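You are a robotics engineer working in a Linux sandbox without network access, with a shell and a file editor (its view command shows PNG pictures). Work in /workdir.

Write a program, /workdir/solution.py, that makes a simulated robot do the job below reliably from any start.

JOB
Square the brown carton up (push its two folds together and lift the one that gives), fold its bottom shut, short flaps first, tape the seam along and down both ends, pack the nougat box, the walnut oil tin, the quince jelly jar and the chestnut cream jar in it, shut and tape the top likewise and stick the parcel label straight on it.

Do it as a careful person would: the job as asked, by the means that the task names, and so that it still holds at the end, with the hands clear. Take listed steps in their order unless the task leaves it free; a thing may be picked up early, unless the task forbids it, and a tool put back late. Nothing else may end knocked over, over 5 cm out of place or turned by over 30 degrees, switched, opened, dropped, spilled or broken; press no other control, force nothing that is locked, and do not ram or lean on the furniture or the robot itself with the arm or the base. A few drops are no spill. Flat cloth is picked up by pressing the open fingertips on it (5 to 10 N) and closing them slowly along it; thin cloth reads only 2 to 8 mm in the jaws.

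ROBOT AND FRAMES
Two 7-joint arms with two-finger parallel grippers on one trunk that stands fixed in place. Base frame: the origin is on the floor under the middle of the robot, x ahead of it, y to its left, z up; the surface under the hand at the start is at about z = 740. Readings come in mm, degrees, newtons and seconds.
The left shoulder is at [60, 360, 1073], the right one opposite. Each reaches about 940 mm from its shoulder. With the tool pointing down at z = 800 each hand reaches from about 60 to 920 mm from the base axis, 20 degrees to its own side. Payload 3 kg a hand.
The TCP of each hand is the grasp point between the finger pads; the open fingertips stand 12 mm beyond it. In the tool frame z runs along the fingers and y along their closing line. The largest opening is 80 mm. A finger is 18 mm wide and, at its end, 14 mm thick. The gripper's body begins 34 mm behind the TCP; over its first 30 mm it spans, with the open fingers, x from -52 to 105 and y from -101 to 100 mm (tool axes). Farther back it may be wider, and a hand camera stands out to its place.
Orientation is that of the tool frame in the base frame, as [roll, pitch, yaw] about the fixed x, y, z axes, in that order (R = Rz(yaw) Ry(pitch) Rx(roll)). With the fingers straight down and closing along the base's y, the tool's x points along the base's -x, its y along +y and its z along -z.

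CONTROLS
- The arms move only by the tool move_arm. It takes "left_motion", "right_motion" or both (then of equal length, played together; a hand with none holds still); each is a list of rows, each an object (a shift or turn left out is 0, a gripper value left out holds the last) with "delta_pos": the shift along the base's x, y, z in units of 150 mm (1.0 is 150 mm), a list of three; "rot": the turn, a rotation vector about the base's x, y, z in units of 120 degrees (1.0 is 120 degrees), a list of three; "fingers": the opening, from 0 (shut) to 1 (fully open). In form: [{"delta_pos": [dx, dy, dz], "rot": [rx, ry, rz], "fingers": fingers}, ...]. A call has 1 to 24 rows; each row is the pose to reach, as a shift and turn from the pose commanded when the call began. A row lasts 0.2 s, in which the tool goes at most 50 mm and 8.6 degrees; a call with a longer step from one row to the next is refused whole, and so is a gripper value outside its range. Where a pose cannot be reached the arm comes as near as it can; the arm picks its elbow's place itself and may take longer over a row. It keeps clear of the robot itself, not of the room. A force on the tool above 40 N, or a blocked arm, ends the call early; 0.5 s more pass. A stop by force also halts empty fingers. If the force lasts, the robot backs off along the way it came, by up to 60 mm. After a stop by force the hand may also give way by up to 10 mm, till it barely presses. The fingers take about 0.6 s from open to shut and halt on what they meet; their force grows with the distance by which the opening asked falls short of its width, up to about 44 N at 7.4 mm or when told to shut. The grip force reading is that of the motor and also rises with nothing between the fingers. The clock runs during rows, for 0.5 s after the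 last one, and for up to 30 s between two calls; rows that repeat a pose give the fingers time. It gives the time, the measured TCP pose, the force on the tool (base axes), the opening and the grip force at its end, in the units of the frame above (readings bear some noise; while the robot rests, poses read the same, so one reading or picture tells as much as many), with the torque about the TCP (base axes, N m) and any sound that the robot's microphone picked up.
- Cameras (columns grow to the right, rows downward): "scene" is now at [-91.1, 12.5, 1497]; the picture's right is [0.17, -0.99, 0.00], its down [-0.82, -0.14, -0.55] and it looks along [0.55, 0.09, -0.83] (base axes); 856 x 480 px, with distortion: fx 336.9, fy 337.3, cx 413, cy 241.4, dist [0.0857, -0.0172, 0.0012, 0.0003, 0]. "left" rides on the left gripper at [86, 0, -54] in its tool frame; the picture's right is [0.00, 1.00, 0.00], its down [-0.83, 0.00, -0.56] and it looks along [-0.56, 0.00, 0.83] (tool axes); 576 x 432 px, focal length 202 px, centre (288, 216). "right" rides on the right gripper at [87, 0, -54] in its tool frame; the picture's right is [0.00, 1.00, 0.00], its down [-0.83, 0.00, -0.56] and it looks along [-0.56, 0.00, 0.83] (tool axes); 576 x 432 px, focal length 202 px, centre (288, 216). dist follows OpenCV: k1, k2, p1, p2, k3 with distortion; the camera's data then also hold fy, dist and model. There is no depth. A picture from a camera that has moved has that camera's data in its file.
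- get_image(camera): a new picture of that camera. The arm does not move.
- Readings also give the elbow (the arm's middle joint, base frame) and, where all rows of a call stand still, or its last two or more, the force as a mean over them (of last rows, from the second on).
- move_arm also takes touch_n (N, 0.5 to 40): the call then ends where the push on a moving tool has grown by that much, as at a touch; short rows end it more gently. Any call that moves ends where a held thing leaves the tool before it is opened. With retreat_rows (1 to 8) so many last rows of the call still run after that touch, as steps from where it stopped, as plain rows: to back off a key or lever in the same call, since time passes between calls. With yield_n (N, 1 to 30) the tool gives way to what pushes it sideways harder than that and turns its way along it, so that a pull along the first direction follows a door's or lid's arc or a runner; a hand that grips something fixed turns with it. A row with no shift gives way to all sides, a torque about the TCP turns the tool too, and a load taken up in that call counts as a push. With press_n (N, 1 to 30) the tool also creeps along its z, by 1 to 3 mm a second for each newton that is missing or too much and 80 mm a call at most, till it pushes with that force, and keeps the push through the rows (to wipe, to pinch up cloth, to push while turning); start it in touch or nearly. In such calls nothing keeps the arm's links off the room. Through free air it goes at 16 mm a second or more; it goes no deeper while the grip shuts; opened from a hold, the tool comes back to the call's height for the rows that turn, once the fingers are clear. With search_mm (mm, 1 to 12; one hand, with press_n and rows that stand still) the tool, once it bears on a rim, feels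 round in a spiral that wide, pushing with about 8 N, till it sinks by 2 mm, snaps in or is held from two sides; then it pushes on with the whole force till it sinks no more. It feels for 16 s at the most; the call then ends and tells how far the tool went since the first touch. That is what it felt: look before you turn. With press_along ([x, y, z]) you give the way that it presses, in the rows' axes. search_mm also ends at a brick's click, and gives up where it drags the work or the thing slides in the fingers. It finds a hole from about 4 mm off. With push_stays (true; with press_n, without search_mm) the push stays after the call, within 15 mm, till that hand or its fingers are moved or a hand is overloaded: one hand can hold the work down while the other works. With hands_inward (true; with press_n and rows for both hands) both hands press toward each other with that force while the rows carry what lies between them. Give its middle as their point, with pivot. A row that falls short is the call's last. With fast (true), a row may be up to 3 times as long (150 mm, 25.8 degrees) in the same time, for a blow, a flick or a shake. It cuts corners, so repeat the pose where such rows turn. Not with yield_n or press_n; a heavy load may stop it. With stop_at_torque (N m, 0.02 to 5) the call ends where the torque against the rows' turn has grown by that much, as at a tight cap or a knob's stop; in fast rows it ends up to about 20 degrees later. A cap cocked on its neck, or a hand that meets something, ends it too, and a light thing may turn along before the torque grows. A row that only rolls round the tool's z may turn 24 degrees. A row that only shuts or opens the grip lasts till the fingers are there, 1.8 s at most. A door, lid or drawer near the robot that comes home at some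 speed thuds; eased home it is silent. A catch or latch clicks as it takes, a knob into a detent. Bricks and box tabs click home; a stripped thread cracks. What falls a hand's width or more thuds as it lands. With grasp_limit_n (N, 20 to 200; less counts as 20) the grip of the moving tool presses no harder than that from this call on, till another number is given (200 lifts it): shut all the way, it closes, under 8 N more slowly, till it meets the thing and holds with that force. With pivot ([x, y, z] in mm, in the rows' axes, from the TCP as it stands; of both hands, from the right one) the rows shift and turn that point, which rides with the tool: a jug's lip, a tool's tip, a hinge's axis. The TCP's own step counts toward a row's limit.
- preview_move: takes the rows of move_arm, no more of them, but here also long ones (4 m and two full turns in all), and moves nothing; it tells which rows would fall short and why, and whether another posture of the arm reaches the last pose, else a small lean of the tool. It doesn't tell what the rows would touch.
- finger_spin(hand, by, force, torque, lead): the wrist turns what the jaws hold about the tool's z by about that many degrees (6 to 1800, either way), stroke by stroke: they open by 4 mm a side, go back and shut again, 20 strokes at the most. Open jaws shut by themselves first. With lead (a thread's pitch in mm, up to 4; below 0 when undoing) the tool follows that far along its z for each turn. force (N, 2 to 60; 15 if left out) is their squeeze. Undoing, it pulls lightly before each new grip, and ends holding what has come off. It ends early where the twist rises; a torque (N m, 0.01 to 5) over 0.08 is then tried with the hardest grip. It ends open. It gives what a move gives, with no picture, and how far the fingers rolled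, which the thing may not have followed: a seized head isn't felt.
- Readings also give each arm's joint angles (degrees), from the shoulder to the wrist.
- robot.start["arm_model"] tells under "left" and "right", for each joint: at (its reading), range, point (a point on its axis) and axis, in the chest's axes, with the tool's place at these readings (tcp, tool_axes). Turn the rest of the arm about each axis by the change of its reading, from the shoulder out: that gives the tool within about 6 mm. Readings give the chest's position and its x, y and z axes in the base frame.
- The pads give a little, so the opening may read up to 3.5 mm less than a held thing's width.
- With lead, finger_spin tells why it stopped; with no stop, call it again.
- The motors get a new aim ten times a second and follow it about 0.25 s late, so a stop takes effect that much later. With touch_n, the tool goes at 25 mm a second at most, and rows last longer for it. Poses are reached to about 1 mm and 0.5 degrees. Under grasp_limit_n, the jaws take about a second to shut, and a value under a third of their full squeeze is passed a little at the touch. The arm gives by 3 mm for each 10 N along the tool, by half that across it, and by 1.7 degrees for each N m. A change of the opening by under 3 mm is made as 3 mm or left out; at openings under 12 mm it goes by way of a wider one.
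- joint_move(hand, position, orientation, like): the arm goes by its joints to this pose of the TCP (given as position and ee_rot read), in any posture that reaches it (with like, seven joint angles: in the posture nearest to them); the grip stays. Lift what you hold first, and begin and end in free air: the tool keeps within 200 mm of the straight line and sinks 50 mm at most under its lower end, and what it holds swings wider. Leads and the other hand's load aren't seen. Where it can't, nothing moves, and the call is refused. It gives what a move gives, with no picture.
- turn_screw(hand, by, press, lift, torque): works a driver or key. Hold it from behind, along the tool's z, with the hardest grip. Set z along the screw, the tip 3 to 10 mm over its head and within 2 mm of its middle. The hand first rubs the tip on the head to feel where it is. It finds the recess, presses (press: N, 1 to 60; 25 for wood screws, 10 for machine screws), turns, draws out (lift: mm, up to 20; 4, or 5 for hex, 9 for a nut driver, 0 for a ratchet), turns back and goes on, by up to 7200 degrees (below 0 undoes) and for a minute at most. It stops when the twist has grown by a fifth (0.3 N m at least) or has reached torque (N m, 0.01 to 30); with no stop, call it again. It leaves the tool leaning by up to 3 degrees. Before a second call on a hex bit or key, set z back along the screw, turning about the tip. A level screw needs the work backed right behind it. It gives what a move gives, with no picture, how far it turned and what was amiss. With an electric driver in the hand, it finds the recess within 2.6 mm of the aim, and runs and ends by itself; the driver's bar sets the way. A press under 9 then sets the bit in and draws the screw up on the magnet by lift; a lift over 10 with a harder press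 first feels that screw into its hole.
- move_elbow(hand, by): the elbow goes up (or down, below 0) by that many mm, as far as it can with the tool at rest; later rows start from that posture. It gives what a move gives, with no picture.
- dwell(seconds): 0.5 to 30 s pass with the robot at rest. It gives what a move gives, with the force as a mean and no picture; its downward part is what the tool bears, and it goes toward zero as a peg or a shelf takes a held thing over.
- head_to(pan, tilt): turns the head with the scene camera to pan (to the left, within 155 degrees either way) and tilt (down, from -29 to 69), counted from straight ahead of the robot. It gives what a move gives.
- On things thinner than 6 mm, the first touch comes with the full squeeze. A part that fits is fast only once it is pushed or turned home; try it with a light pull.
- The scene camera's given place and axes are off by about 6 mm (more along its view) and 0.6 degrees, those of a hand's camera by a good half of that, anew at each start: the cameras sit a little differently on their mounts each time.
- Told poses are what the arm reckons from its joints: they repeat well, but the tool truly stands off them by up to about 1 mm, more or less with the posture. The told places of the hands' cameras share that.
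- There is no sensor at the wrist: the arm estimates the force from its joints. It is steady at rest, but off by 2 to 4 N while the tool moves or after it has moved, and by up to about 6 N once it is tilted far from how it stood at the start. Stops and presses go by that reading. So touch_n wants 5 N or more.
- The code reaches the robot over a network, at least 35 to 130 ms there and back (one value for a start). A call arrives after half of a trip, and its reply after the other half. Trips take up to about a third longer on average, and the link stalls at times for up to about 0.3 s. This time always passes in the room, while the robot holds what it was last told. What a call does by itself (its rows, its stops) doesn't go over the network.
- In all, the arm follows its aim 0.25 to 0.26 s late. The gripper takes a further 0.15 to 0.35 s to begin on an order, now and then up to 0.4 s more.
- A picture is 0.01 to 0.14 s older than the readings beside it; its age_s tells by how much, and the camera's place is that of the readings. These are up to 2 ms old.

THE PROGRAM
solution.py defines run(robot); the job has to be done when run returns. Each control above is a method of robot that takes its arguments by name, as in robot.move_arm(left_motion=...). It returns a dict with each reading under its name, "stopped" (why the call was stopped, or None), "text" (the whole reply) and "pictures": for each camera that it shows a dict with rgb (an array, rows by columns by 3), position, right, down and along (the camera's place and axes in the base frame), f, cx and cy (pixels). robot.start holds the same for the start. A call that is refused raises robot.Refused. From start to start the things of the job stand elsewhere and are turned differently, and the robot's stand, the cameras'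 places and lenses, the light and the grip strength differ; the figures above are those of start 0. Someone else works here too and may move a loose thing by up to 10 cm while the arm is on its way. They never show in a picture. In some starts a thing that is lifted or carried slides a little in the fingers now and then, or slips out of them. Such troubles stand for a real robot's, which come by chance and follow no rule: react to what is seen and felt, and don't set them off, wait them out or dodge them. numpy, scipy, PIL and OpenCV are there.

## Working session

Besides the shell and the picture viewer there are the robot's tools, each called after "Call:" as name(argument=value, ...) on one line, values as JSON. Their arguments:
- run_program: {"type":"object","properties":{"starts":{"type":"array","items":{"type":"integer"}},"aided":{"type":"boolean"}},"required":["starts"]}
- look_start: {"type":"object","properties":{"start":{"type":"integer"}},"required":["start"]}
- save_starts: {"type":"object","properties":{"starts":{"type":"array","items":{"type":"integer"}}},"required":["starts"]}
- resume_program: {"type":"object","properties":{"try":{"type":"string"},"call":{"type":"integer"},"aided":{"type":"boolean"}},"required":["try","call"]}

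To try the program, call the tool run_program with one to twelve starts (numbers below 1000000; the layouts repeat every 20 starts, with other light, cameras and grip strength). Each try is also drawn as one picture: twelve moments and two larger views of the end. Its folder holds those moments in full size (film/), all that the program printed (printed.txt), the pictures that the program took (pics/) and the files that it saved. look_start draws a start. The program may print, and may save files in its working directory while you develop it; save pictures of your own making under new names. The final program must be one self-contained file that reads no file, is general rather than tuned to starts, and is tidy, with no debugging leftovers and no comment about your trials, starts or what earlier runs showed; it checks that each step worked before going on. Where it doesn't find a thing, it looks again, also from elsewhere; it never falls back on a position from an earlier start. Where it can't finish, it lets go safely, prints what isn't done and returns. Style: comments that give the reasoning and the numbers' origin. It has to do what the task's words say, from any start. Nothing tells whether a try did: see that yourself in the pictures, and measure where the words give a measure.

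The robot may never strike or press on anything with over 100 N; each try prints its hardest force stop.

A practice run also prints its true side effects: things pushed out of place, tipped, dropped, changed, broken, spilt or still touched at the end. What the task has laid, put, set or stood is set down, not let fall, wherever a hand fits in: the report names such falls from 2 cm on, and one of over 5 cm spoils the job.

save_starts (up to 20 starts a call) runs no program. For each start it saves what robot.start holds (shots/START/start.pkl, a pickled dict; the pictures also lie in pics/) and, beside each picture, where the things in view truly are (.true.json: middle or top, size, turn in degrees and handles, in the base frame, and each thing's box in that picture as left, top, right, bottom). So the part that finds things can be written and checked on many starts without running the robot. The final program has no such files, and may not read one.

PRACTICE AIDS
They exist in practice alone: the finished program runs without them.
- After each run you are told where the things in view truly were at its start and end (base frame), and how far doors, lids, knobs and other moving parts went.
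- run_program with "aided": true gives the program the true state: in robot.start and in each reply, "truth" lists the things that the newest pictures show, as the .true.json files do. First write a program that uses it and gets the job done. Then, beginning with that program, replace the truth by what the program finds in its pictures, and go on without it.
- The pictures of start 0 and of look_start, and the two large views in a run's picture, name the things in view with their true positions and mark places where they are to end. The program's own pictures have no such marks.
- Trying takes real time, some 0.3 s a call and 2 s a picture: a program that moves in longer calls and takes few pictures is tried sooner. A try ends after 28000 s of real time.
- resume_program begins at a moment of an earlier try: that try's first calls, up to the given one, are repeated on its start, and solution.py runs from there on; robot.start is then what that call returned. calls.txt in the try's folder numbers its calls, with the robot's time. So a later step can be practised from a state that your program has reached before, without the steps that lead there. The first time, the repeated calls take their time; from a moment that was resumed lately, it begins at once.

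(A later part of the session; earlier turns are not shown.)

```bash
cd /workdir && sed -n 150,480p src/a_motion.py
```

```text
def hand_points(opening, spacing=12):
    """The hand's shape in tool axes: fingers, body, the block at its back, the camera and its stalk."""
    parts = [((0, side * (opening / 2 + 7), -11), (18, 14, 46)) for side in (-1, 1)]
    parts += [((0, 0, -70), (40, 202, 72)), ((-36, 0, -63), (32, 60, 36)), ((88, 0, -63), (34, 44, 26)),
              ((45, 0, -75), (50, 20, 20))]
    return np.vstack([Block(centre, size).points(spacing) for centre, size in parts])


def tip(R, opening=0, towards=-Z):
    """The spot at the fingers' end (18 by 14 mm each) that sticks out most in a direction."""
    d = R.T @ towards
    return vec(9, 14 + opening / 2, 0) * np.sign(d) * (np.abs(d) > 0.05) + Z * 12


# ------------------------------------------------------------------------------------------------------ motion

class Arm:
    """Kinematics of one arm, for many postures at once."""

    # Balls along the links, as (joint whose point starts the link, joint that ends it, radius); 7 is the TCP.
    LINKS = ((0, 2, 70), (3, 4, 62), (4, 6, 55), (6, 7, 45))

    def __init__(self, start, hand, things):
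        model, chest = start['arm_model'][hand], vec(*start['chest position'])
        self.at, self.limits = np.radians(model['at']), np.radians(model['range'])
        self.points, self.tcp = np.array(model['point']) + chest, np.array(model['tcp']) + chest
        self.axes = np.array([unit(axis) for axis in model['axis']])
        self.tool, self.things = np.array(model['tool_axes']).T, things
        self.crosses = [np.cross(np.eye(3), axis) for axis in self.axes]
        self.refused = []                                   # postures from which the robot would not go on

    def forward(self, q):
        """Joint points followed by the TCP, joint axes and tool rotation for each posture."""
        R, t = np.tile(np.eye(3), (len(q), 1, 1)), np.zeros((len(q), 3))
        points, axes = [], []
        for point, axis, K, angle in zip(self.points, self.axes, self.crosses, (q - self.at).T[..., None, None]):
            points.append(R @ point + t)
            axes.append(R @ axis)
            R = R @ (np.eye(3) + np.sin(angle) * K + (1 - np.cos(angle)) * (K @ K))
            t = points[-1] - R @ point
        return np.stack(points + [R @ self.tcp + t], 1), np.stack(axes, 1), R @ self.tool

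    @staticmethod
    def jacobian(points, axes):
        """Each joint's effect on the tool, with 300 mm counted as one radian."""
        return np.concatenate([np.cross(axes, points[:, 7:] - points[:, :7]) / 300, axes], 2)

    def solve(self, q, pose, rounds):
        """Least joint motion to a pose, which is how the arm itself follows rows. Gives the miss in mm too."""
        for _ in range(rounds + 1):
            points, axes, tool = self.forward(q)
            twist = Rotation.from_matrix(pose[1] @ tool.transpose(0, 2, 1)).as_rotvec()
            error = np.c_[(pose[0] - points[:, 7]) / 300, twist]
            J = self.jacobian(points, axes)
            step = (J @ np.linalg.solve(J.transpose(0, 2, 1) @ J + 1e-4 * np.eye(6), error[..., None]))[..., 0]
            step *= np.minimum(1, 0.4 / (np.abs(step).max(1, keepdims=True) + 1e-9))
            q = np.clip(q + step, *self.limits.T)
        return q, 300 * np.linalg.norm(error, axis=1)

    def balls(self, q):
        """Centres and radii of balls that cover the links and the hand's body."""
        points, _, tool = self.forward(q)
        centres = [points[:, a] + s * (points[:, b] - points[:, a]) * (0.65 if b == 7 else 1)
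                   for a, b, _ in self.LINKS for s in (0, 0.25, 0.5, 0.75, 1)]
        centres += [points[:, 7] + tool @ vec(0, y, -65) for y in (-70, -35, 35, 70)]
        return np.stack(centres, 1), np.r_[np.repeat([r for _, _, r in self.LINKS], 5), [34] * 4]

    def obstacle(self, q):
        """The arm in these postures, as the other arm's obstacle."""
        centres, radii = self.balls(q)
        return [(balls, radii) for balls in centres]

    def ease(self, q, other):
        """How comfortable postures are: in degrees from the nearest joint limit, and in room (3 mm count as one)."""
        margin = np.degrees(np.minimum(q - self.limits[:, 0], self.limits[:, 1] - q))
        lean, roll, elbow = np.degrees(q[:, 1:4].T)         # the elbow stays on top; at 27 degrees it is stretched
        margin[:, 1:4] = np.minimum(margin[:, 1:4] + (0, 0, 3), np.c_[lean + 80, 115 - np.abs(roll), (elbow - 33) / 2])
        margin = np.column_stack([margin] + [np.degrees(np.abs(q - bad).max(1)) - 8 for bad in self.refused])
        agility = np.linalg.svd(self.jacobian(*self.forward(q)[:2]), compute_uv=False)[:, -1]      # 0 where singular
        centres, radii = self.balls(q)
        base = self.points[0]
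        column = np.linalg.norm(centres[:, 8:] - np.minimum(base, base + Z * (centres[:, 8:, 2:] - base[2])), axis=2)
        room = [(column - radii[8:] - 75).min(1),                       # the arm's own base
                (centres[:, :9, 2] - radii[:9]).min(1) - 900,           # elbow and forearm stay high
                (centres[:, 9:16, 2] - radii[9:16]).min(1) - TABLE - 20]
        room += [(thing.distance(centres[:, :14]) - radii[:14]).min(1) for thing in self.things.values()]
        if other is not None:                               # hand against hand is settled by each step's design
            gaps = np.linalg.norm(centres[:, :, None] - other[0], axis=3) - radii[:, None] - other[1]
            gaps[:, :8] -= 45                               # the robot itself keeps farther off the upper links
            gaps[:, 8:, :8] -= 45
            room += [gaps[:, :16].min((1, 2)), gaps[:, :, :16].min((1, 2))]
        return np.minimum(margin.min(1), 120 * agility - 4), np.min(room, 0) / 3

    def follow(self, q, rows, others):
        """The least ease (in joints, in room) of each start posture along the rows, and the postures on the way."""
        joints, room, trail = np.full(len(q), np.inf), np.full(len(q), np.inf), []
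        for pose, other in zip(rows, others):
            before = q
            q, miss = self.solve(q, pose, 2)
            jump = np.degrees(np.abs(q - before).max(1))    # large near a singular posture
            margin, gap = self.ease(q, other)
            joints, room = np.minimum.reduce([joints, margin, 40 - 20 * miss, 55 - jump]), np.minimum(room, gap)
            trail.append(q)
        return joints, room, np.stack(trail, 1)

    def postures(self, pose, now):
        """Many different postures that reach a pose."""
        seeds = np.random.default_rng(0).uniform(*self.limits.T, (200, 7))
        seeds[:, :3] *= (0.6, 0.7, 0.7)                     # the arm stays turned to the front, elbow on top
        q, miss = self.solve(np.vstack([now, seeds]), pose, 25)
        q = q[(miss < 0.5) & (np.abs(q[:, 2]) < 1.9)]
        return q[np.unique(np.round(q / 0.2), axis=0, return_index=True)[1]]

    def within(self, pose, reach=740):
        """The pose, drawn in so that the wrist (207 mm behind the TCP) is no farther than that from the shoulder."""
        out = pose[0] - 207 * pose[1][:, 2] - self.points[0]
        excess = np.linalg.norm(out[:2]) - np.sqrt(reach ** 2 - out[2] ** 2)
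        return shifted(pose, -unit(level(out, 0)) * max(0, excess))

    def hover(self, pose):
        """The pose at travelling height over a pose."""
        return self.within(at_height(pose, max(CLEAR, pose[0][2])))


class Rig:
    """Both arms, moved by absolute poses."""

    def __init__(self, robot):
        self.robot, self.reply = robot, robot.start
        self.things = {}                                    # name: Block, for all that stands on the table
        self.arms = {hand: Arm(robot.start, hand, self.things) for hand in HANDS}
        self.aim = {hand: self.pose(hand) for hand in HANDS}          # rows count from the commanded pose

    def pose(self, hand):
        angles = self.reply[hand + '_ee_rot']
        return vec(*self.reply[hand + '_position']), Rotation.from_euler('xyz', angles, degrees=True).as_matrix()

    def force(self, hand):
        return vec(*self.reply[hand + '_ft_force'])

    def width(self, hand):
        return self.reply[hand + '_gripper_width']

    def squeeze(self, hand):
        return self.reply[hand + '_grasp_force']

    def joints(self, hand):
        return np.radians([self.reply[hand + '_joint angles']])

    def call(self, control, **arguments):
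        """Calls a control that moves; gives the reason why it ended early, if it did."""
        try:
            self.reply = getattr(self.robot, control)(**arguments)
        except self.robot.Refused as why:
            note('  refused', str(why)[:150])
            raise Cramped(str(why)) from why
        lines = self.reply['text'].split('\n')
        return self.reply['stopped'] or next((line for line in lines if 'out of reach' in line), None)

    def move(self, step=45, swing=8, wary=False, **ways):
        """Moves one or both hands through poses (left=, right=: a pose or a list) at step mm per 0.2 s.

        A wary move ends at a touch of 15 N, which is well above the force reading's error.
        """
        rows = subdivide(self.aim, {hand: way if isinstance(way, list) else [way] for hand, way in ways.items()},
                         step, swing)
        for first in range(0, len(next(iter(rows.values()))), 24):
            stop = self.call('move_arm', **({'touch_n': 15} if wary else {}), **{hand + '_motion': [
                {'delta_pos': list((p - self.aim[hand][0]) / 150),
                 'rot': list(Rotation.from_matrix(R @ self.aim[hand][1].T).as_rotvec(degrees=True) / 120)}
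                for p, R in poses[first:first + 24]] for hand, poses in rows.items()})
            for hand, poses in rows.items():
                self.aim[hand] = self.pose(hand) if stop else poses[first:first + 24][-1]
            if stop:
                for hand in HANDS:
                    if f'{hand} hand out of reach' in stop or 'the other arm' in stop:
                        self.arms[hand].refused.append(self.joints(hand))
                raise Trouble(stop)

    def move_in_legs(self, ways, steps, swing):
        """Moves both hands through their ways; steps gives the pace up to each pose at which they pause."""
        for first, last in zip([0, *steps], steps):
            self.move(steps[last], swing, **{hand: poses[first:last] for hand, poses in ways.items()})

    def slide(self, hand, by, step=45):
        self.move(step, **{hand: shifted(self.aim[hand], by)})

    def grip(self, hand, opening, newtons=200):
        self.call('move_arm', grasp_limit_n=newtons, **{hand + '_motion': [{'fingers': opening / 80}]})
        return self.width(hand)

    def feel(self, hand, direction, newtons, farthest, stride=1.5):
        """Creeps on until the push has grown by so much; gives the way gone, or None if nothing was met.

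        The force reading is only steady at rest, so the hand stops after each stride.
        """
        self.slide(hand, direction * stride)
        rest = self.force(hand)
        for gone in np.arange(2 * stride, farthest + 0.1, stride):
            self.slide(hand, direction * stride)
            if (rest - self.force(hand)) @ direction >= newtons:
                return gone
        return None

    def room(self, way, shape, but=None, also=()):
        """The least distance between a shape (points in tool axes) on a way and the things on the table."""
        points = np.vstack([shape @ R.T + p for p, R in subdivide({0: way[0]}, {0: way}, 20, 10)[0]])
        blocks = [thing for name, thing in self.things.items() if name != but] + list(also)
        return min((block.distance(points).min() for block in blocks), default=np.inf)

    def rise(self, *hands):
        """Up to the travelling height: straight up at first, then away from joint limits and the other arm."""
        def ease(way):
            joints, _, trail = arm.follow(self.joints(hand), way, [None] * len(way))
            return min(6, joints[0], 6 + arm.ease(trail[:, -1], self.standing_by(hand, 1)[0])[1][0])

        for hand in hands:
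            arm, low = self.arms[hand], self.aim[hand]
            if low[0][2] < CLEAR - 5:
                free, R = arm.within(at_height(low, max(low[0][2], 940)), 790), low[1]
                turns = [R, frame(-Z, R[:, 0] + 1e-3 * X)] + [turn(Z, angle) @ R for angle in (25, -25, 60, -60)]
                ends = [arm.hover((low[0] + aside, end))
                        for aside in (0, X * 100, Y * 200 * np.sign(arm.points[0, 1])) for end in turns]
                ways = [subdivide(self.aim, {hand: [free, end]}, 45, 8)[hand] for end in ends]
                self.move(**{hand: max(ways, key=ease)})

    def plan(self, hand, rows, others, loaded=False):
        """Ways to begin these rows, best first, as (ease, rows that lead there or None, postures on the way)."""
        arm, now = self.arms[hand], self.joints(hand)
        q = arm.postures(rows[0], now)
        leads = [None] * len(q)
        up = arm.hover(self.aim[hand])
        middle = between(up, rows[0], 0.5)
        for via in (middle, (middle[0], turn(Z, 180) @ middle[1])):       # the wrist may turn either way round
            lead = subdivide(self.aim, {hand: [up, via, rows[0]]}, 60, 12)[hand]
            joints, room, trail = arm.follow(now, lead, [others[0]] * len(lead))
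            if min(joints[0], room[0]) > 0:
                q, leads = np.vstack([q, trail[:, -1]]), leads + [[via, rows[0]]]
        if not len(q):
            return []
        joints, room, trail = arm.follow(q, rows, others)
        ease = np.minimum(joints, room)
        awkward = np.abs(q[:, 2]) + np.abs(q[:, 4]) / 2      # the elbow or wrist is turned out to the side
        by_rows = np.array([lead is not None for lead in leads])          # gentler on a load than a joint move
        score = (np.minimum(joints, 20) + np.minimum(room, 12) - 4 * awkward - np.abs(q - now).sum(1) / 2
                 + by_rows * (12 if loaded else 1))
        return [(ease[k], leads[k], trail[k]) for k in np.argsort(-score) if ease[k] > 0]

    def rows_for(self, ways):
        """The ways from the travelling height on, cut into rows for planning."""
        ways = {hand: [self.arms[hand].hover(way[0])] + way for hand, way in ways.items()}
        return subdivide({hand: way[0] for hand, way in ways.items()}, ways, 60, 12)

    def standing_by(self, hand, count):
        """The other arm as it stands, as an obstacle for so many rows."""
        partner = HANDS[hand == 'left']
        return self.arms[partner].obstacle(self.joints(partner)) * count

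    def choices(self, rows, loaded=False):
        """Each hand's plans for its rows, best first. Of two, the right arm chooses one that suits the left too."""
        hand = max(rows)
        plans = self.plan(hand, rows[hand], self.standing_by(hand, len(rows[hand])), loaded)
        if len(rows) == 1 or not plans:
            return {hand: plans}
        pairs = []
        for plan in plans[:8]:
            left = self.plan('left', rows['left'], self.arms['right'].obstacle(plan[2]))
            pairs.append((min(plan[0], left[0][0] if left else 0), [plan], left))
            if pairs[-1][0] > 5:
                break
        _, right, left = max(pairs, key=lambda pair: pair[0])
        return {'right': right + plans, 'left': left}

    def ease(self, **ways):
        """How well the hands can follow these ways; 0 if they can't."""
        return min(plans[0][0] if plans else 0 for plans in self.choices(self.rows_for(ways)).values())

    def prepare(self, fingers=None, loaded=False, but=None, **ways):
        """Brings the hands over the start of their ways, in postures from which the whole ways can be followed.

        They must keep clear of all things but the one named.
        """
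        self.rise(*ways)
        rows = self.rows_for(ways)
        choices = self.choices(rows, loaded)
        for hand, plans in choices.items():
            note('  plan', hand, *[(round(e), lead is not None, np.degrees(t[0]).round()) for e, lead, t in plans[:1]])
            if not plans:
                raise Cramped(f'the {hand} arm has no posture for this step')
            if self.room(rows[hand], hand_points(self.width(hand) if fingers is None else fingers), but) < 0:
                raise Cramped(f'something is in the way of the {hand} hand')
        for hand, plans in choices.items():
            self.bring(hand, rows[hand][0], plans, loaded)
            if fingers is not None and abs(self.width(hand) - fingers) > 1:
                self.grip(hand, fingers)

    def bring(self, hand, pose, plans, loaded):
        """Takes a hand to a pose by the first of these plans that the robot accepts."""
        for _, lead, trail in plans[:4] + [plan for plan in plans if plan[1]]:
            if lead:
                return self.move(step=25 if loaded else 45, **{hand: lead})
            if self.swing_to(hand, pose, trail[0]):
                return None
        arm = self.arms[hand]                               # from the posture of rest the joints find their way
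        self.swing_to(hand, PARKED[hand], arm.solve(arm.at[None], PARKED[hand], 25)[0][0])
        if not any(self.swing_to(hand, pose, trail[0]) for _, _, trail in plans[:6]):
            raise Trouble(f'the {hand} arm finds no way to this step')

    def swing_to(self, hand, pose, q):
        """By the joints to a posture; False if the robot knows no way there."""
        angles = Rotation.from_matrix(pose[1]).as_euler('xyz', degrees=True)
        try:
            stop = self.call('joint_move', hand=hand, position=list(pose[0]), orientation=list(angles),
                             like=list(np.degrees(q)))
        except Cramped:
            return False
        self.aim[hand] = self.pose(hand) if stop else pose
        if stop:
            raise Trouble(stop)
        return True

    def park(self, *hands):
        """Out of the way of the other arm and of the head's view."""
        self.rise(*hands)
        for hand in hands:
            if np.linalg.norm(self.aim[hand][0] - PARKED[hand][0]) > 5:
                self.prepare(**{hand: [PARKED[hand]]})


PARKED = {'left': (vec(390, 560, CLEAR), leaning(-X)), 'right': (vec(390, -620, CLEAR), leaning(-X))}
```

```bash
cd /workdir && grep -E "check (leaflet|label|tape)" runs/114_start19/log.txt | tail -3; grep -E "^station|^tape at" runs/114_start19/log.txt;  ls -d runs/*_start{19,39,79,99,119,139,159} 2>/dev/null | tr '\n' ' '; echo; for d in $(ls -d runs/*_start{19,39,79,99,119} 2>/dev/null); do [ -f $d/log.txt ] && grep -H -E "bent #" $d/log.txt | head -3 | cut -c1-170; done | tail -14; echo == 1;  grep -n -E "ACT|TROUBLE|STOP|pull|  carton " runs/114_start1/log.txt | tail -42 | cut -c1-150
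```

```text
  check leaflet [ 970.  -196.  -101.9] 0.54 0.78 ERR [2. 1.] 0.1
  check label feeder [761.  146.5 -96.4] 0.66 1.0 ERR [-0.7  0.9] 0.6
  check tape gun [ 648.2 -724.1 -168. ] 0.73 0.94 ERR [1.2 1.9] -1.0
station [ 610. -230.  740.] table [ 855. -255.  740.]
tape at [ 604.3 -170.   740. ] -60 (array([ 650., -730.,  740.]), 195)
station [ 610. -220.  740.] table [ 855. -255.  740.]
runs/077_start19 runs/078_start19 runs/079_start19 runs/086_start19 runs/087_start19 runs/089_start19 runs/101_start39 runs/107_start79 runs/109_start99 runs/110_start119 runs/112_start139 runs/113_start159 runs/114_start19 
runs/086_start19/log.txt:    bent #603 (89.7, [537.0, -232.0, 794.0], 90.0, 91) f90 r90 b90 l90 / f1 r-0 b-104 l-0 L [ 1. -1.  6.] R [-0.  1.  8.]
runs/086_start19/log.txt:    bent #607 (89.7, [536.0, -230.0, 792.0], 89.0, 90) f90 r90 b90 l90 / f-98 r-0 b-52 l-0 L [-2. -1.  5.] R [-5. -2.  9.]
runs/086_start19/log.txt:    bent #834 (89.7, [536.0, -229.0, 793.0], 89.0, 90) f90 r90 b90 l90 / f-49 r0 b9 l-0 L [-3. -0.  8.] R [0. 1. 1.]
runs/101_start39/log.txt:    bent #649 (89.8, [535.0, -232.0, 793.0], 91.0, 90) f90 r90 b90 l90 / f1 r-16 b-96 l0 L [-1. -3. 15.] R [ 3. -2.  7.]
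runs/101_start39/log.txt:    bent #653 (89.7, [532.0, -231.0, 792.0], 89.0, 90) f90 r90 b90 l90 / f-93 r-16 b-47 l0 L [ 1. -2. 16.] R [-4. -3.  7.]
runs/101_start39/log.txt:    bent #863 (89.7, [532.0, -230.0, 792.0], 90.0, 90) f90 r90 b90 l90 / f-46 r-15 b9 l0 L [-4. -1. 18.] R [ 2. -0. -0.]
runs/114_start19/log.txt:    bent #665 (89.8, [570.0, -206.0, 793.0], 75.0, 90) f90 r90 b90 l90 / f0 r66 b-20 l-3 L [-8. -1. 26.] R [-3. -6. 28.]
runs/114_start19/log.txt:    bent #669 (89.8, [533.0, -210.0, 792.0], 92.0, 90) f90 r90 b90 l90 / f-81 r37 b-7 l-15 L [  0. -10.  20.] R [-0. -3. 20.]
runs/114_start19/log.txt:    bent #703 (89.8, [570.0, -203.0, 792.0], 107.0, 90) f90 r90 b90 l90 / f-40 r-1 b-25 l67 L [-2.  4. 28.] R [-8.  2. 29.]
== 1
288:  carton [ 354.5 -134.9  -60.3   90.8   90.    90.    90.    90. ] 0.87 0.83 ERR [ 2.  -0.4] -0.3 1.0 [0. 0. 0. 0.]
297:ACT tape the seam go_on #484
329:  carton [ 354.6 -135.6  -60.4   90.6   90.    90.    90.    90. ] 0.9 0.83 ERR [ 2.1 -1.1] -0.4 0.8 [0. 0. 0. 0.]
340:ACT turn the carton over go_on #561
347:  carton [ 353.2 -259.5  -89.5   89.8   90.    90.    90.    90. ] 0.88 0.84 ERR [ 1.4 -1.5] 0.5 0.0 [0. 0. 0. 0.]
356:ACT turn the carton over go_on #581
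363:  carton [ 381.6 -260.4  -89.1   90.4    2.9    0.7    1.     0.9] 0.97 0.78 ERR [ 0.6 -0.9] -0.1 0.6 [2.2 0.7 0.1 0.9]
372:ACT turn the carton over go_on #599
379:  carton [ 383.6 -261.4  -88.8   90.3    0.3    0.5    1.8   -0.7] 0.8 0.87 ERR [ 1.3 -1.4] 0.2 0.5 [-0.4  0.5  0.9 -0.7]
393:  carton [ 383.5 -263.7  -89.    90.3    0.5    0.3    1.7   17.9] 0.8 0.87 ERR [ 1.2 -1.4] 0.0 0.5 [-0.2  0.3  0.8 -0.7]
403:ACT bend the flaps bend #639
412:  carton [ 384.4 -266.3  -89.1   90.6    0.5    0.   -47.9    0.2] 0.79 0.85 ERR [ 1.4 -1.3] -0.1 0.9 [-0.2  0.   0.9 -0.4]
421:ACT bend the flaps bend #672
430:  carton [ 383.6 -265.4  -89.5   90.3  -46.1   -6.2  -49.1   -0.9] 0.84 0.82 ERR [ 1.1 -0.9] -0.5 0.6 [-0.6 -0.2 -0.4 -1.5]
439:ACT pack the nougat box <lambda> #704
456:  carton [ 383.7 -265.4  -89.5   90.2  -46.    -6.2  -49.2   -1. ] 0.85 0.81 ERR [ 1.2 -0.9] -0.5 0.5 [-0.5 -0.2 -0.5 -1.6]
465:ACT pack the nougat box <lambda> #729
476:TROUBLE pack the nougat box LET GO nougat box None
480:  carton [ 383.8 -265.   -89.5   90.2  -45.3   -6.7  -49.1   -1.1] 0.84 0.82 ERR [ 1.3 -0.5] -0.5 0.5 [ 0.1 -0.7 -0.5 -1.7]
492:ACT pack the walnut oil tin <lambda> #756
505:  carton [ 383.9 -265.2  -89.7   90.5  -45.7   -6.3  -49.4   -0.9] 0.82 0.83 ERR [ 1.1 -0.7] -0.7 0.7 [-0.4 -0.3 -0.6 -1.5]
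515:ACT pack the quince jelly jar <lambda> #782
527:  carton [ 384.  -265.   -89.6   90.4  -45.9   -6.5  -49.1   -0.6] 0.8 0.83 ERR [ 1.3 -0.5] -0.6 0.7 [-0.3 -0.5 -0.2 -1.2]
536:ACT pack the chestnut cream jar <lambda> #807
544:TROUBLE pack the chestnut cream jar LET GO chestnut cream jar [-162.    27.4]
548:  carton [ 394.9 -192.7  -84.    90.7  -45.7   -5.4  -49.    -2.3] 0.65 0.71 ERR [ 1.4 -1.2] 0.0 1.0 [-0.3  0.6 -0.2  0.9]
557:ACT draw the carton back <lambda> #833
561:TROUBLE draw the carton back neither arm finds a way
564:  carton [ 395.  -192.7  -84.    90.9  -46.1   -6.   -49.1   -2.2] 0.74 0.77 ERR [ 1.5 -1.2] -0.0 1.2 [-0.7 -0.  -0.3  1. ]
569:ACT bend the flaps bend #843
579:  carton [ 395.  -192.3  -84.1   90.5   -8.3   -5.9  -23.9   -2.2] 0.67 0.8 ERR [ 1.  -0.8] -0.1 0.7 [-0.6 -0.4 -1.1  1. ]
589:ACT fold the short flaps fold_short #880
598:  carton [ 396.  -192.6  -84.1   90.4   -8.9   62.5  -23.2   61.2] 0.73 0.77 ERR [ 1.5 -1.1] -0.1 0.6 [-1.1  6.2 -0.4  5.3]
603:ACT fold the long flaps fold_long #914
608:TROUBLE fold the long flaps the left arm has no posture for this step
612:  carton [ 395.2 -186.9  -84.3   90.3   -8.9   60.3  -23.4   58.7] 0.74 0.78 ERR [ 1.5 -0.4] -0.3 0.5 [-1.1  4.  -0.7  2.8]
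617:ACT fold the long flaps fold_long #931
622:TROUBLE fold the long flaps the left arm has no posture for this step
626:  carton [ 394.4 -181.7  -84.5   90.5   -8.9   59.3  -23.1   58.9] 0.74 0.79 ERR [ 0.9 -0.7] -0.5 0.7 [-1.1  3.  -0.4  3. ]
631:ACT fold the long flaps fold_long #947
636:TROUBLE fold the long flaps the left arm has no posture for this step
640:  carton [ 394.6 -182.7  -84.4   90.5   -8.9   60.4  -23.3   58.8] 0.74 0.79 ERR [ 1.1 -1. ] -0.4 0.7 [-1.1  4.1 -0.6  2.9]
```

```bash
cd /workdir && sed -n '/def set_long_flaps/,/def stowing_ways/p' dev/src_112/d_job.py; sed -n '646,672p' runs/114_start19/calls.txt | cut -c1-260; for s in 2 17; do grep -E "LEANED|bent #" runs/114_start$s/log.txt | cut -c1-170; done;  grep -E "LEANED|bent #" runs/114_start{1,5,13}/log.txt | cut -c1-190
```

```text
    def set_long_flaps(self, low, high, outward):
        """Brings the long flaps between two angles. They spring back by 20 degrees, or by half of a wide bend."""
        def wrong(carton):
            return [side for side in ('back', 'front') if not low < carton.flap(side) < high]

        def plan(carton, sides, hand, lean):
            """The other hand's hold on a short flap, and this hand's ways along the long ones."""
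            end, ways = carton.u * (1 if hand == 'right' else -1), []
            for side in sides:
                out, angle = carton.wall(side)[2], carton.flap(side)
                R = turn(carton.u, 12 * (side == 'back')) @ leaning(end, end, 15)         # away from the leaflet
                if angle >= high:                           # the fingertips push on its inner face
                    way = [place(carton.on_flap(side, a, 64, 0) + end * 50 + Z * 2, R, tip(R, 0, out - Z))
                           for a in np.linspace(angle + 16, outward, 12)]
                else:                                       # the fingers' back pushes on its free edge
                    way = [place(carton.on_flap(side, a) + end * 50 - Z * 14, R, tip(R, 0, -out - Z))
                           for a in np.linspace(angle, 8, 8)]
                    way.insert(0, shifted(way[0], out * 14))
                ways.append([at_height(way[0], 955)] + way)                      # just over the flaps
            hinge, R = carton.middle - end * 111.7 + Z * 47, leaning(-carton.v, -carton.v, lean)
            tilt = turn(np.cross(end, Z), 15 + 4 * self.attempt)          # outward, to keep the wrists apart
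            hold = [(hinge + Z * 66, R), (hinge + tilt @ Z * 66, tilt @ R)]
            whole = [shifted(ways[0][0], end * 170)] * 2 + sum(ways, [])
            return hand, hold, ways, {hand: whole, HANDS[hand == 'left']: hold + hold[1:] * (len(whole) - 2)}

        def bend(carton):
            rig = self.rig
            rig.park(*HANDS)
            plans = [plan(carton, wrong(carton)[:count], hand, lean) for count in range(len(wrong(carton)), 0, -1)
                     for hand, lean in (('right', 20), ('left', 0), ('right', 0), ('left', -15))]
            hand, hold, ways, both = self.best((p for p in plans if rig.room(p[-1][p[0]], hand_points(0)) > 3), 9)
            holder, aside = HANDS[hand == 'left'], both[hand][0]
            bent = np.isin(SIDES, wrong(carton)[:len(ways)])
            self.expected = [carton.but(flaps=np.where(bent, outward / 2 + 1, carton.flaps))]
            rig.prepare(fingers=0, **both)
            rig.grip(holder, 30)
            rig.move(**{holder: shifted(hold[0], Z * 40)})
            rig.move(step=10, **{holder: hold[0]})
            rig.grip(holder, 0)
            down = Z * (rig.feel(holder, -Z, 13, 12, stride=2) or 12)     # pressed down, the carton stays in place
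            rig.move(swing=3, **{holder: shifted(hold[1], -down)})
            rig.move(**{hand: aside})
            for way in ways:
                rig.move(**{hand: way[0]})
                rig.move(step=15, **{hand: way[1]})
                rig.move(step=8, **{hand: way[2:]})
                tr(rig, 'bent')
                rig.move(step=15, **{hand: way[-2::-1]})
            rig.move(**{hand: aside})
            rig.move(step=2, swing=3, **{holder: [shifted(hold[0], -down), hold[0]]})
            rig.grip(holder, 30)

        self.achieve('bend the long flaps', lambda c: not wrong(c), bend, tries=5)

    def pack(self):
        self.set_long_flaps(-90, -35, outward=-95)          # spread, so that the hand's body gets down to the rim
        for name in GOODS:
            self.achieve(f'pack the {name}', lambda c: name not in self.things, lambda c: self.stow(c, name), tries=9)
        self.set_long_flaps(-32, 1, outward=-30)            # long flaps that lean in would jam the short ones

    def stowing_ways(self, name, thing):
646 1228.7 s get_image
647 1238.0 s joint_move
648 1240.0 s move_arm
649 1243.2 s joint_move
650 1246.4 s joint_move
651 1248.6 s move_arm
652 1250.0 s move_arm
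653 1251.8 s move_arm
654 1254.3 s move_arm
655 1255.7 s move_arm
656 1256.6 s move_arm
657 1257.4 s move_arm
658 1258.2 s move_arm
659 1259.1 s move_arm
660 1259.9 s move_arm
661 1261.8 s move_arm
662 1263.2 s move_arm
663 1264.7 s move_arm
664 1265.9 s move_arm
665 1270.9 s move_arm
666 1274.4 s move_arm
667 1275.5 s move_arm
668 1276.8 s move_arm
669 1281.8 s move_arm
670 1285.3 s move_arm
671 1287.0 s move_arm
672 1290.4 s move_arm
    LEANED right 65 #547 (89.8, [424.0, -234.0, 793.0], 89.0, 90) f90 r90 b90 l90 / f1 r-0 b1 l28 L [1. 1. 0.] R [ 1.  2. -0.]
    bent #565 (89.8, [430.0, -235.0, 792.0], 88.0, 90) f90 r90 b90 l90 / f1 r-0 b-94 l-14 L [ 4. -2. 11.] R [-7. -6. 28.]
    bent #569 (89.8, [426.0, -235.0, 792.0], 90.0, 90) f90 r90 b90 l90 / f-93 r-0 b-46 l-15 L [-6.  1.  7.] R [-3. -3. 27.]
    bent #805 (89.8, [426.0, -236.0, 792.0], 91.0, 90) f90 r90 b90 l90 / f-46 r-0 b9 l-16 L [ 4. -1.  1.] R [-5. -0. 20.]
    bent #809 (89.8, [426.0, -236.0, 792.0], 91.0, 90) f90 r90 b90 l90 / f9 r-0 b-17 l-16 L [-4. -0. -0.] R [-4.  0. 19.]
    LEANED left 38 #667 (89.8, [425.0, -238.0, 792.0], 91.0, 90) f90 r90 b90 l90 / f1 r8 b1 l0 L [-0.  1. -1.] R [ 0. -1. -1.]
    bent #686 (89.8, [426.0, -241.0, 793.0], 91.0, 90) f90 r90 b90 l90 / f1 r-16 b-98 l0 L [-3.  0. 16.] R [ 1. -4.  8.]
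    bent #690 (89.7, [424.0, -240.0, 792.0], 90.0, 90) f90 r90 b90 l90 / f-94 r-16 b-49 l0 L [-0.  2. 15.] R [-3. -6.  7.]
    bent #847 (89.7, [424.0, -238.0, 792.0], 90.0, 90) f90 r90 b90 l90 / f-47 r-0 b10 l-14 L [ 2.  0. -2.] R [-6. -4. 17.]
    bent #851 (89.7, [424.0, -238.0, 792.0], 90.0, 90) f90 r90 b90 l90 / f8 r-0 b-21 l-14 L [-5.  0. -2.] R [-6. -4. 17.]
runs/114_start1/log.txt:    LEANED left 50 #639 (89.8, [305.0, -264.0, 792.0], 91.0, 90) f90 r90 b90 l90 / f1 r19 b1 l-0 L [-0.  2.  0.] R [-0. -1.  1.]
runs/114_start1/log.txt:    bent #658 (89.8, [307.0, -269.0, 792.0], 92.0, 90) f90 r90 b90 l90 / f1 r-17 b-99 l-0 L [-1.  3. 20.] R [ 5. -1.  7.]
runs/114_start1/log.txt:    bent #690 (89.8, [304.0, -267.0, 792.0], 92.0, 90) f90 r90 b90 l90 / f-92 r1 b-49 l-21 L [-6.  2.  7.] R [-2.  1. 20.]
runs/114_start1/log.txt:    bent #862 (89.8, [317.0, -200.0, 792.0], 96.0, 90) f90 r90 b90 l90 / f-45 r-3 b9 l-17 L [ 3.  2. -1.] R [-8. -1. 24.]
runs/114_start1/log.txt:    bent #866 (89.8, [318.0, -200.0, 792.0], 96.0, 90) f90 r90 b90 l90 / f11 r-3 b-23 l-17 L [-4.  1. -2.] R [-7. -1. 25.]
runs/114_start5/log.txt:    LEANED right 65 #602 (89.8, [384.0, -355.0, 793.0], 90.0, 90) f90 r90 b90 l90 / f0 r-0 b1 l29 L [-2.  2.  1.] R [-1. -1. -0.]
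runs/114_start5/log.txt:    bent #620 (89.8, [391.0, -364.0, 792.0], 87.0, 90) f90 r90 b90 l90 / f0 r10 b-93 l-7 L [ 2. -3.  9.] R [-4. -9. 30.]
runs/114_start5/log.txt:    bent #624 (89.8, [385.0, -364.0, 792.0], 90.0, 90) f90 r90 b90 l90 / f-92 r10 b-46 l-11 L [-6. -0.  8.] R [ -0. -10.  29.]
runs/114_start13/log.txt:    LEANED right 50 #624 (89.8, [425.0, -200.0, 793.0], 90.0, 90) f90 r90 b90 l90 / f1 r-0 b1 l1 L [-0.  2.  1.] R [1. 1. 1.]
runs/114_start13/log.txt:    bent #643 (89.9, [426.0, -201.0, 792.0], 90.0, 90) f90 r90 b90 l90 / f1 r-16 b-97 l1 L [-2.  1. 16.] R [1. 1. 8.]
runs/114_start13/log.txt:    bent #647 (89.8, [424.0, -201.0, 792.0], 90.0, 90) f90 r90 b90 l90 / f-94 r-16 b-48 l1 L [-2. -0. 16.] R [-4.  0.  8.]
```

```bash
cd /workdir && sed -n '552,561p;603,608p' runs/114_start1/log.txt | cut -c1-170; grep -E "^station" runs/114_start1/log.txt; cat dev/dd; ls dev | tr '\n' ' '; sed -n 1,60p dev/drybeside.py
```

```text
  check chestnut cream jar [462.4 -15.   -0. ] 0.2 0.15 ERR [34.4 90. ] 0 0
  check chestnut cream jar [451.   14.6  42.6] 0.15 0.1 ERR [ 23.  119.6] 0 1
     #833 (89.7, [317.0, -200.0, 792.0], 96.0, 90) f90 r90 b90 l90 / f-45 r-3 b-49 l-6 L [-1.  0. -2.] R [-1. -2.  1.]
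    inside chestnut cream jar scene 793
    packed chestnut cream jar [-83.7  42.1  88. ] -72.0 29 [785.0, 872.0]
ACT draw the carton back <lambda> #833
  plan left (34, False, array([-31., -31.,   0., 140.,   0.,  71., -31.]))
  plan right (34, True, array([-33., -25.,  -5., 135.,  -2.,  69., -36.]))
  best 0 0
TROUBLE draw the carton back neither arm finds a way
ACT fold the long flaps fold_long #914
  plan left (34, False, array([-31., -31.,   0., 140.,   0.,  71., -31.]))
  plan right (29, False, array([ 31., -16.,  -1., 125.,  -4.,  95.,  27.]))
    held #919 (89.8, [317.0, -195.0, 792.0], 96.0, 90) f90 r90 b90 l90 / f-8 r88 b-23 l87 L [-0.  1.  1.] R [ 0. -4.  6.]
  plan left
TROUBLE fold the long flaps the left arm has no posture for this step
station [ 380. -260.  740.] table [ 560. -245.  740.]
station [ 380. -260.  740.] table [ 560. -245.  740.]
#!/bin/bash
cd /workdir; dev/rs; export OMP_NUM_THREADS=1; a=(); b=(); i=0; for s in "$@"; do if ((i++%2)); then b+=($s); else a+=($s); fi; done
(python3 dev/dry.py ${a[@]} > /tmp/d1 2>&1 & python3 dev/dry.py ${b[@]} > /tmp/d2 2>&1; wait); cat /tmp/d1 /tmp/d2 | grep -v "^  " | sed "s, table;,;,; s,  *, ,g; s, | HITS {},,; s,\. , ,g" | cut -c1-420
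V.py aid.py arm.py bench_spot.py check.py clean_110.py clean_112.py dd drops.py dry.py dry125.py dry_label.py drybeside.py drygun.py dryjar.py e1.py e10.py e10b.py e11.py e12.py e13.py e14.py e15.py e16.py e17.py e18.py e1b.py e2.py e3.py e4.py e5.py e6.py e7.py e8.py e9.py ed.py f1.py f2.py f3.py f4.py f5.py f6.py f7.py f8.py filt.py final fitself.py flapcorpus.pkl flapcorpus.py flaps.py flaptest.py flaptest2.py flaptest3.py g0.py geo.py guncorpus.pkl guncorpus.py gunlog.py guntest.py h1.py h2.py h3.py h4.py h5.py h6.py h7.py h8.py hubcorpus.pkl hubcorpus.py hubsee.py hubtest.py inside.pkl inside.py inside2.py inside3.py inside4.py inside5.py inside6.py inside7.py k1.py k2.py kin.py lay.py layouts.pkl lean.py lg lg2 lib0.py look109.py lostcorpus.pkl lostcorpus.py losttest.py m.py meet.py mk mklay.py mont.py off.py old_motion.py old_stand_up.py p1.py p2.py p3.py p4.py p5.py p6.py p7.py p8.py plot.py q1.py q2.py rs s1.py show src_110 src_112 src_1440 sv.py t_edge.py t_fall.py t_flip.py t_grip.py t_gundrop.py t_jar.py t_meet.py t_mishap.py t_pack.py t_tape.py tapes.py tin125.py vt.py zoom.py """goods dropped beside the open carton: can they be packed? drybeside.py seed count"""
exec(open('/workdir/dev/dry.py').read().split('for n in map(int')[0])
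rng=np.random.default_rng(int(sys.argv[1]))
for it in range(int(sys.argv[2])):
    n=int(rng.integers(20)); S.update(L=LAY[n],tape={1:0,-1:0},label=0,drawn=0,things={}); OUT.clear(); d=Dry(n); t=time.time()
    r=Counted(d); r.first=d.start; job=Job(r); S['job']=job; job.survey(); job.choose_station()
    c=job.carton=Carton(job.station,-90+rng.normal(0,3),False,shut_below=True,flaps=(-46,-2,-47,-2))
    k=int(rng.integers(4)); name=GOODS[k]
    for g in GOODS[:k]: del job.things[g]
    while True:
        st=int(k>1 and rng.random()<.4); th=STANCES[name][st].body.put(c.foot-c.u*rng.uniform(120,190)+c.v*rng.uniform(-130,130),rng.uniform(-180,180),st)
        gap=c.but(shut_above=True).block().distance(th.points(10)).min()
        if gap>1 and job.eyes.table.distance(th.foot)<-30 and all(o.distance(th.points(10)).min()>1 for m,o in job.things.items() if m!=name): break
    job.things[name]=th; OUT.clear(); d.hits.clear()
    try: job.achieve('pack',lambda c:job.packed(c,name),lambda c:job.stow(c,name),tries=6); res='ok'
    except Trouble as e: res='FAIL'
    sys.stdout.write('%s L%d %s st%d gap %.0f at %s yaw %.0f (%.0fs): %s %s\n'%(res,n,name[:6],st,gap,(turn(Z,-c.yaw)@(th.foot-c.foot))[:2].round(),wrap(th.yaw-c.yaw),time.time()-t,'; '.join(o.strip() for o in dict.fromkeys(OUT) if 'best' not in o)[:150],d.hits or '')); sys.stdout.flush()
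```

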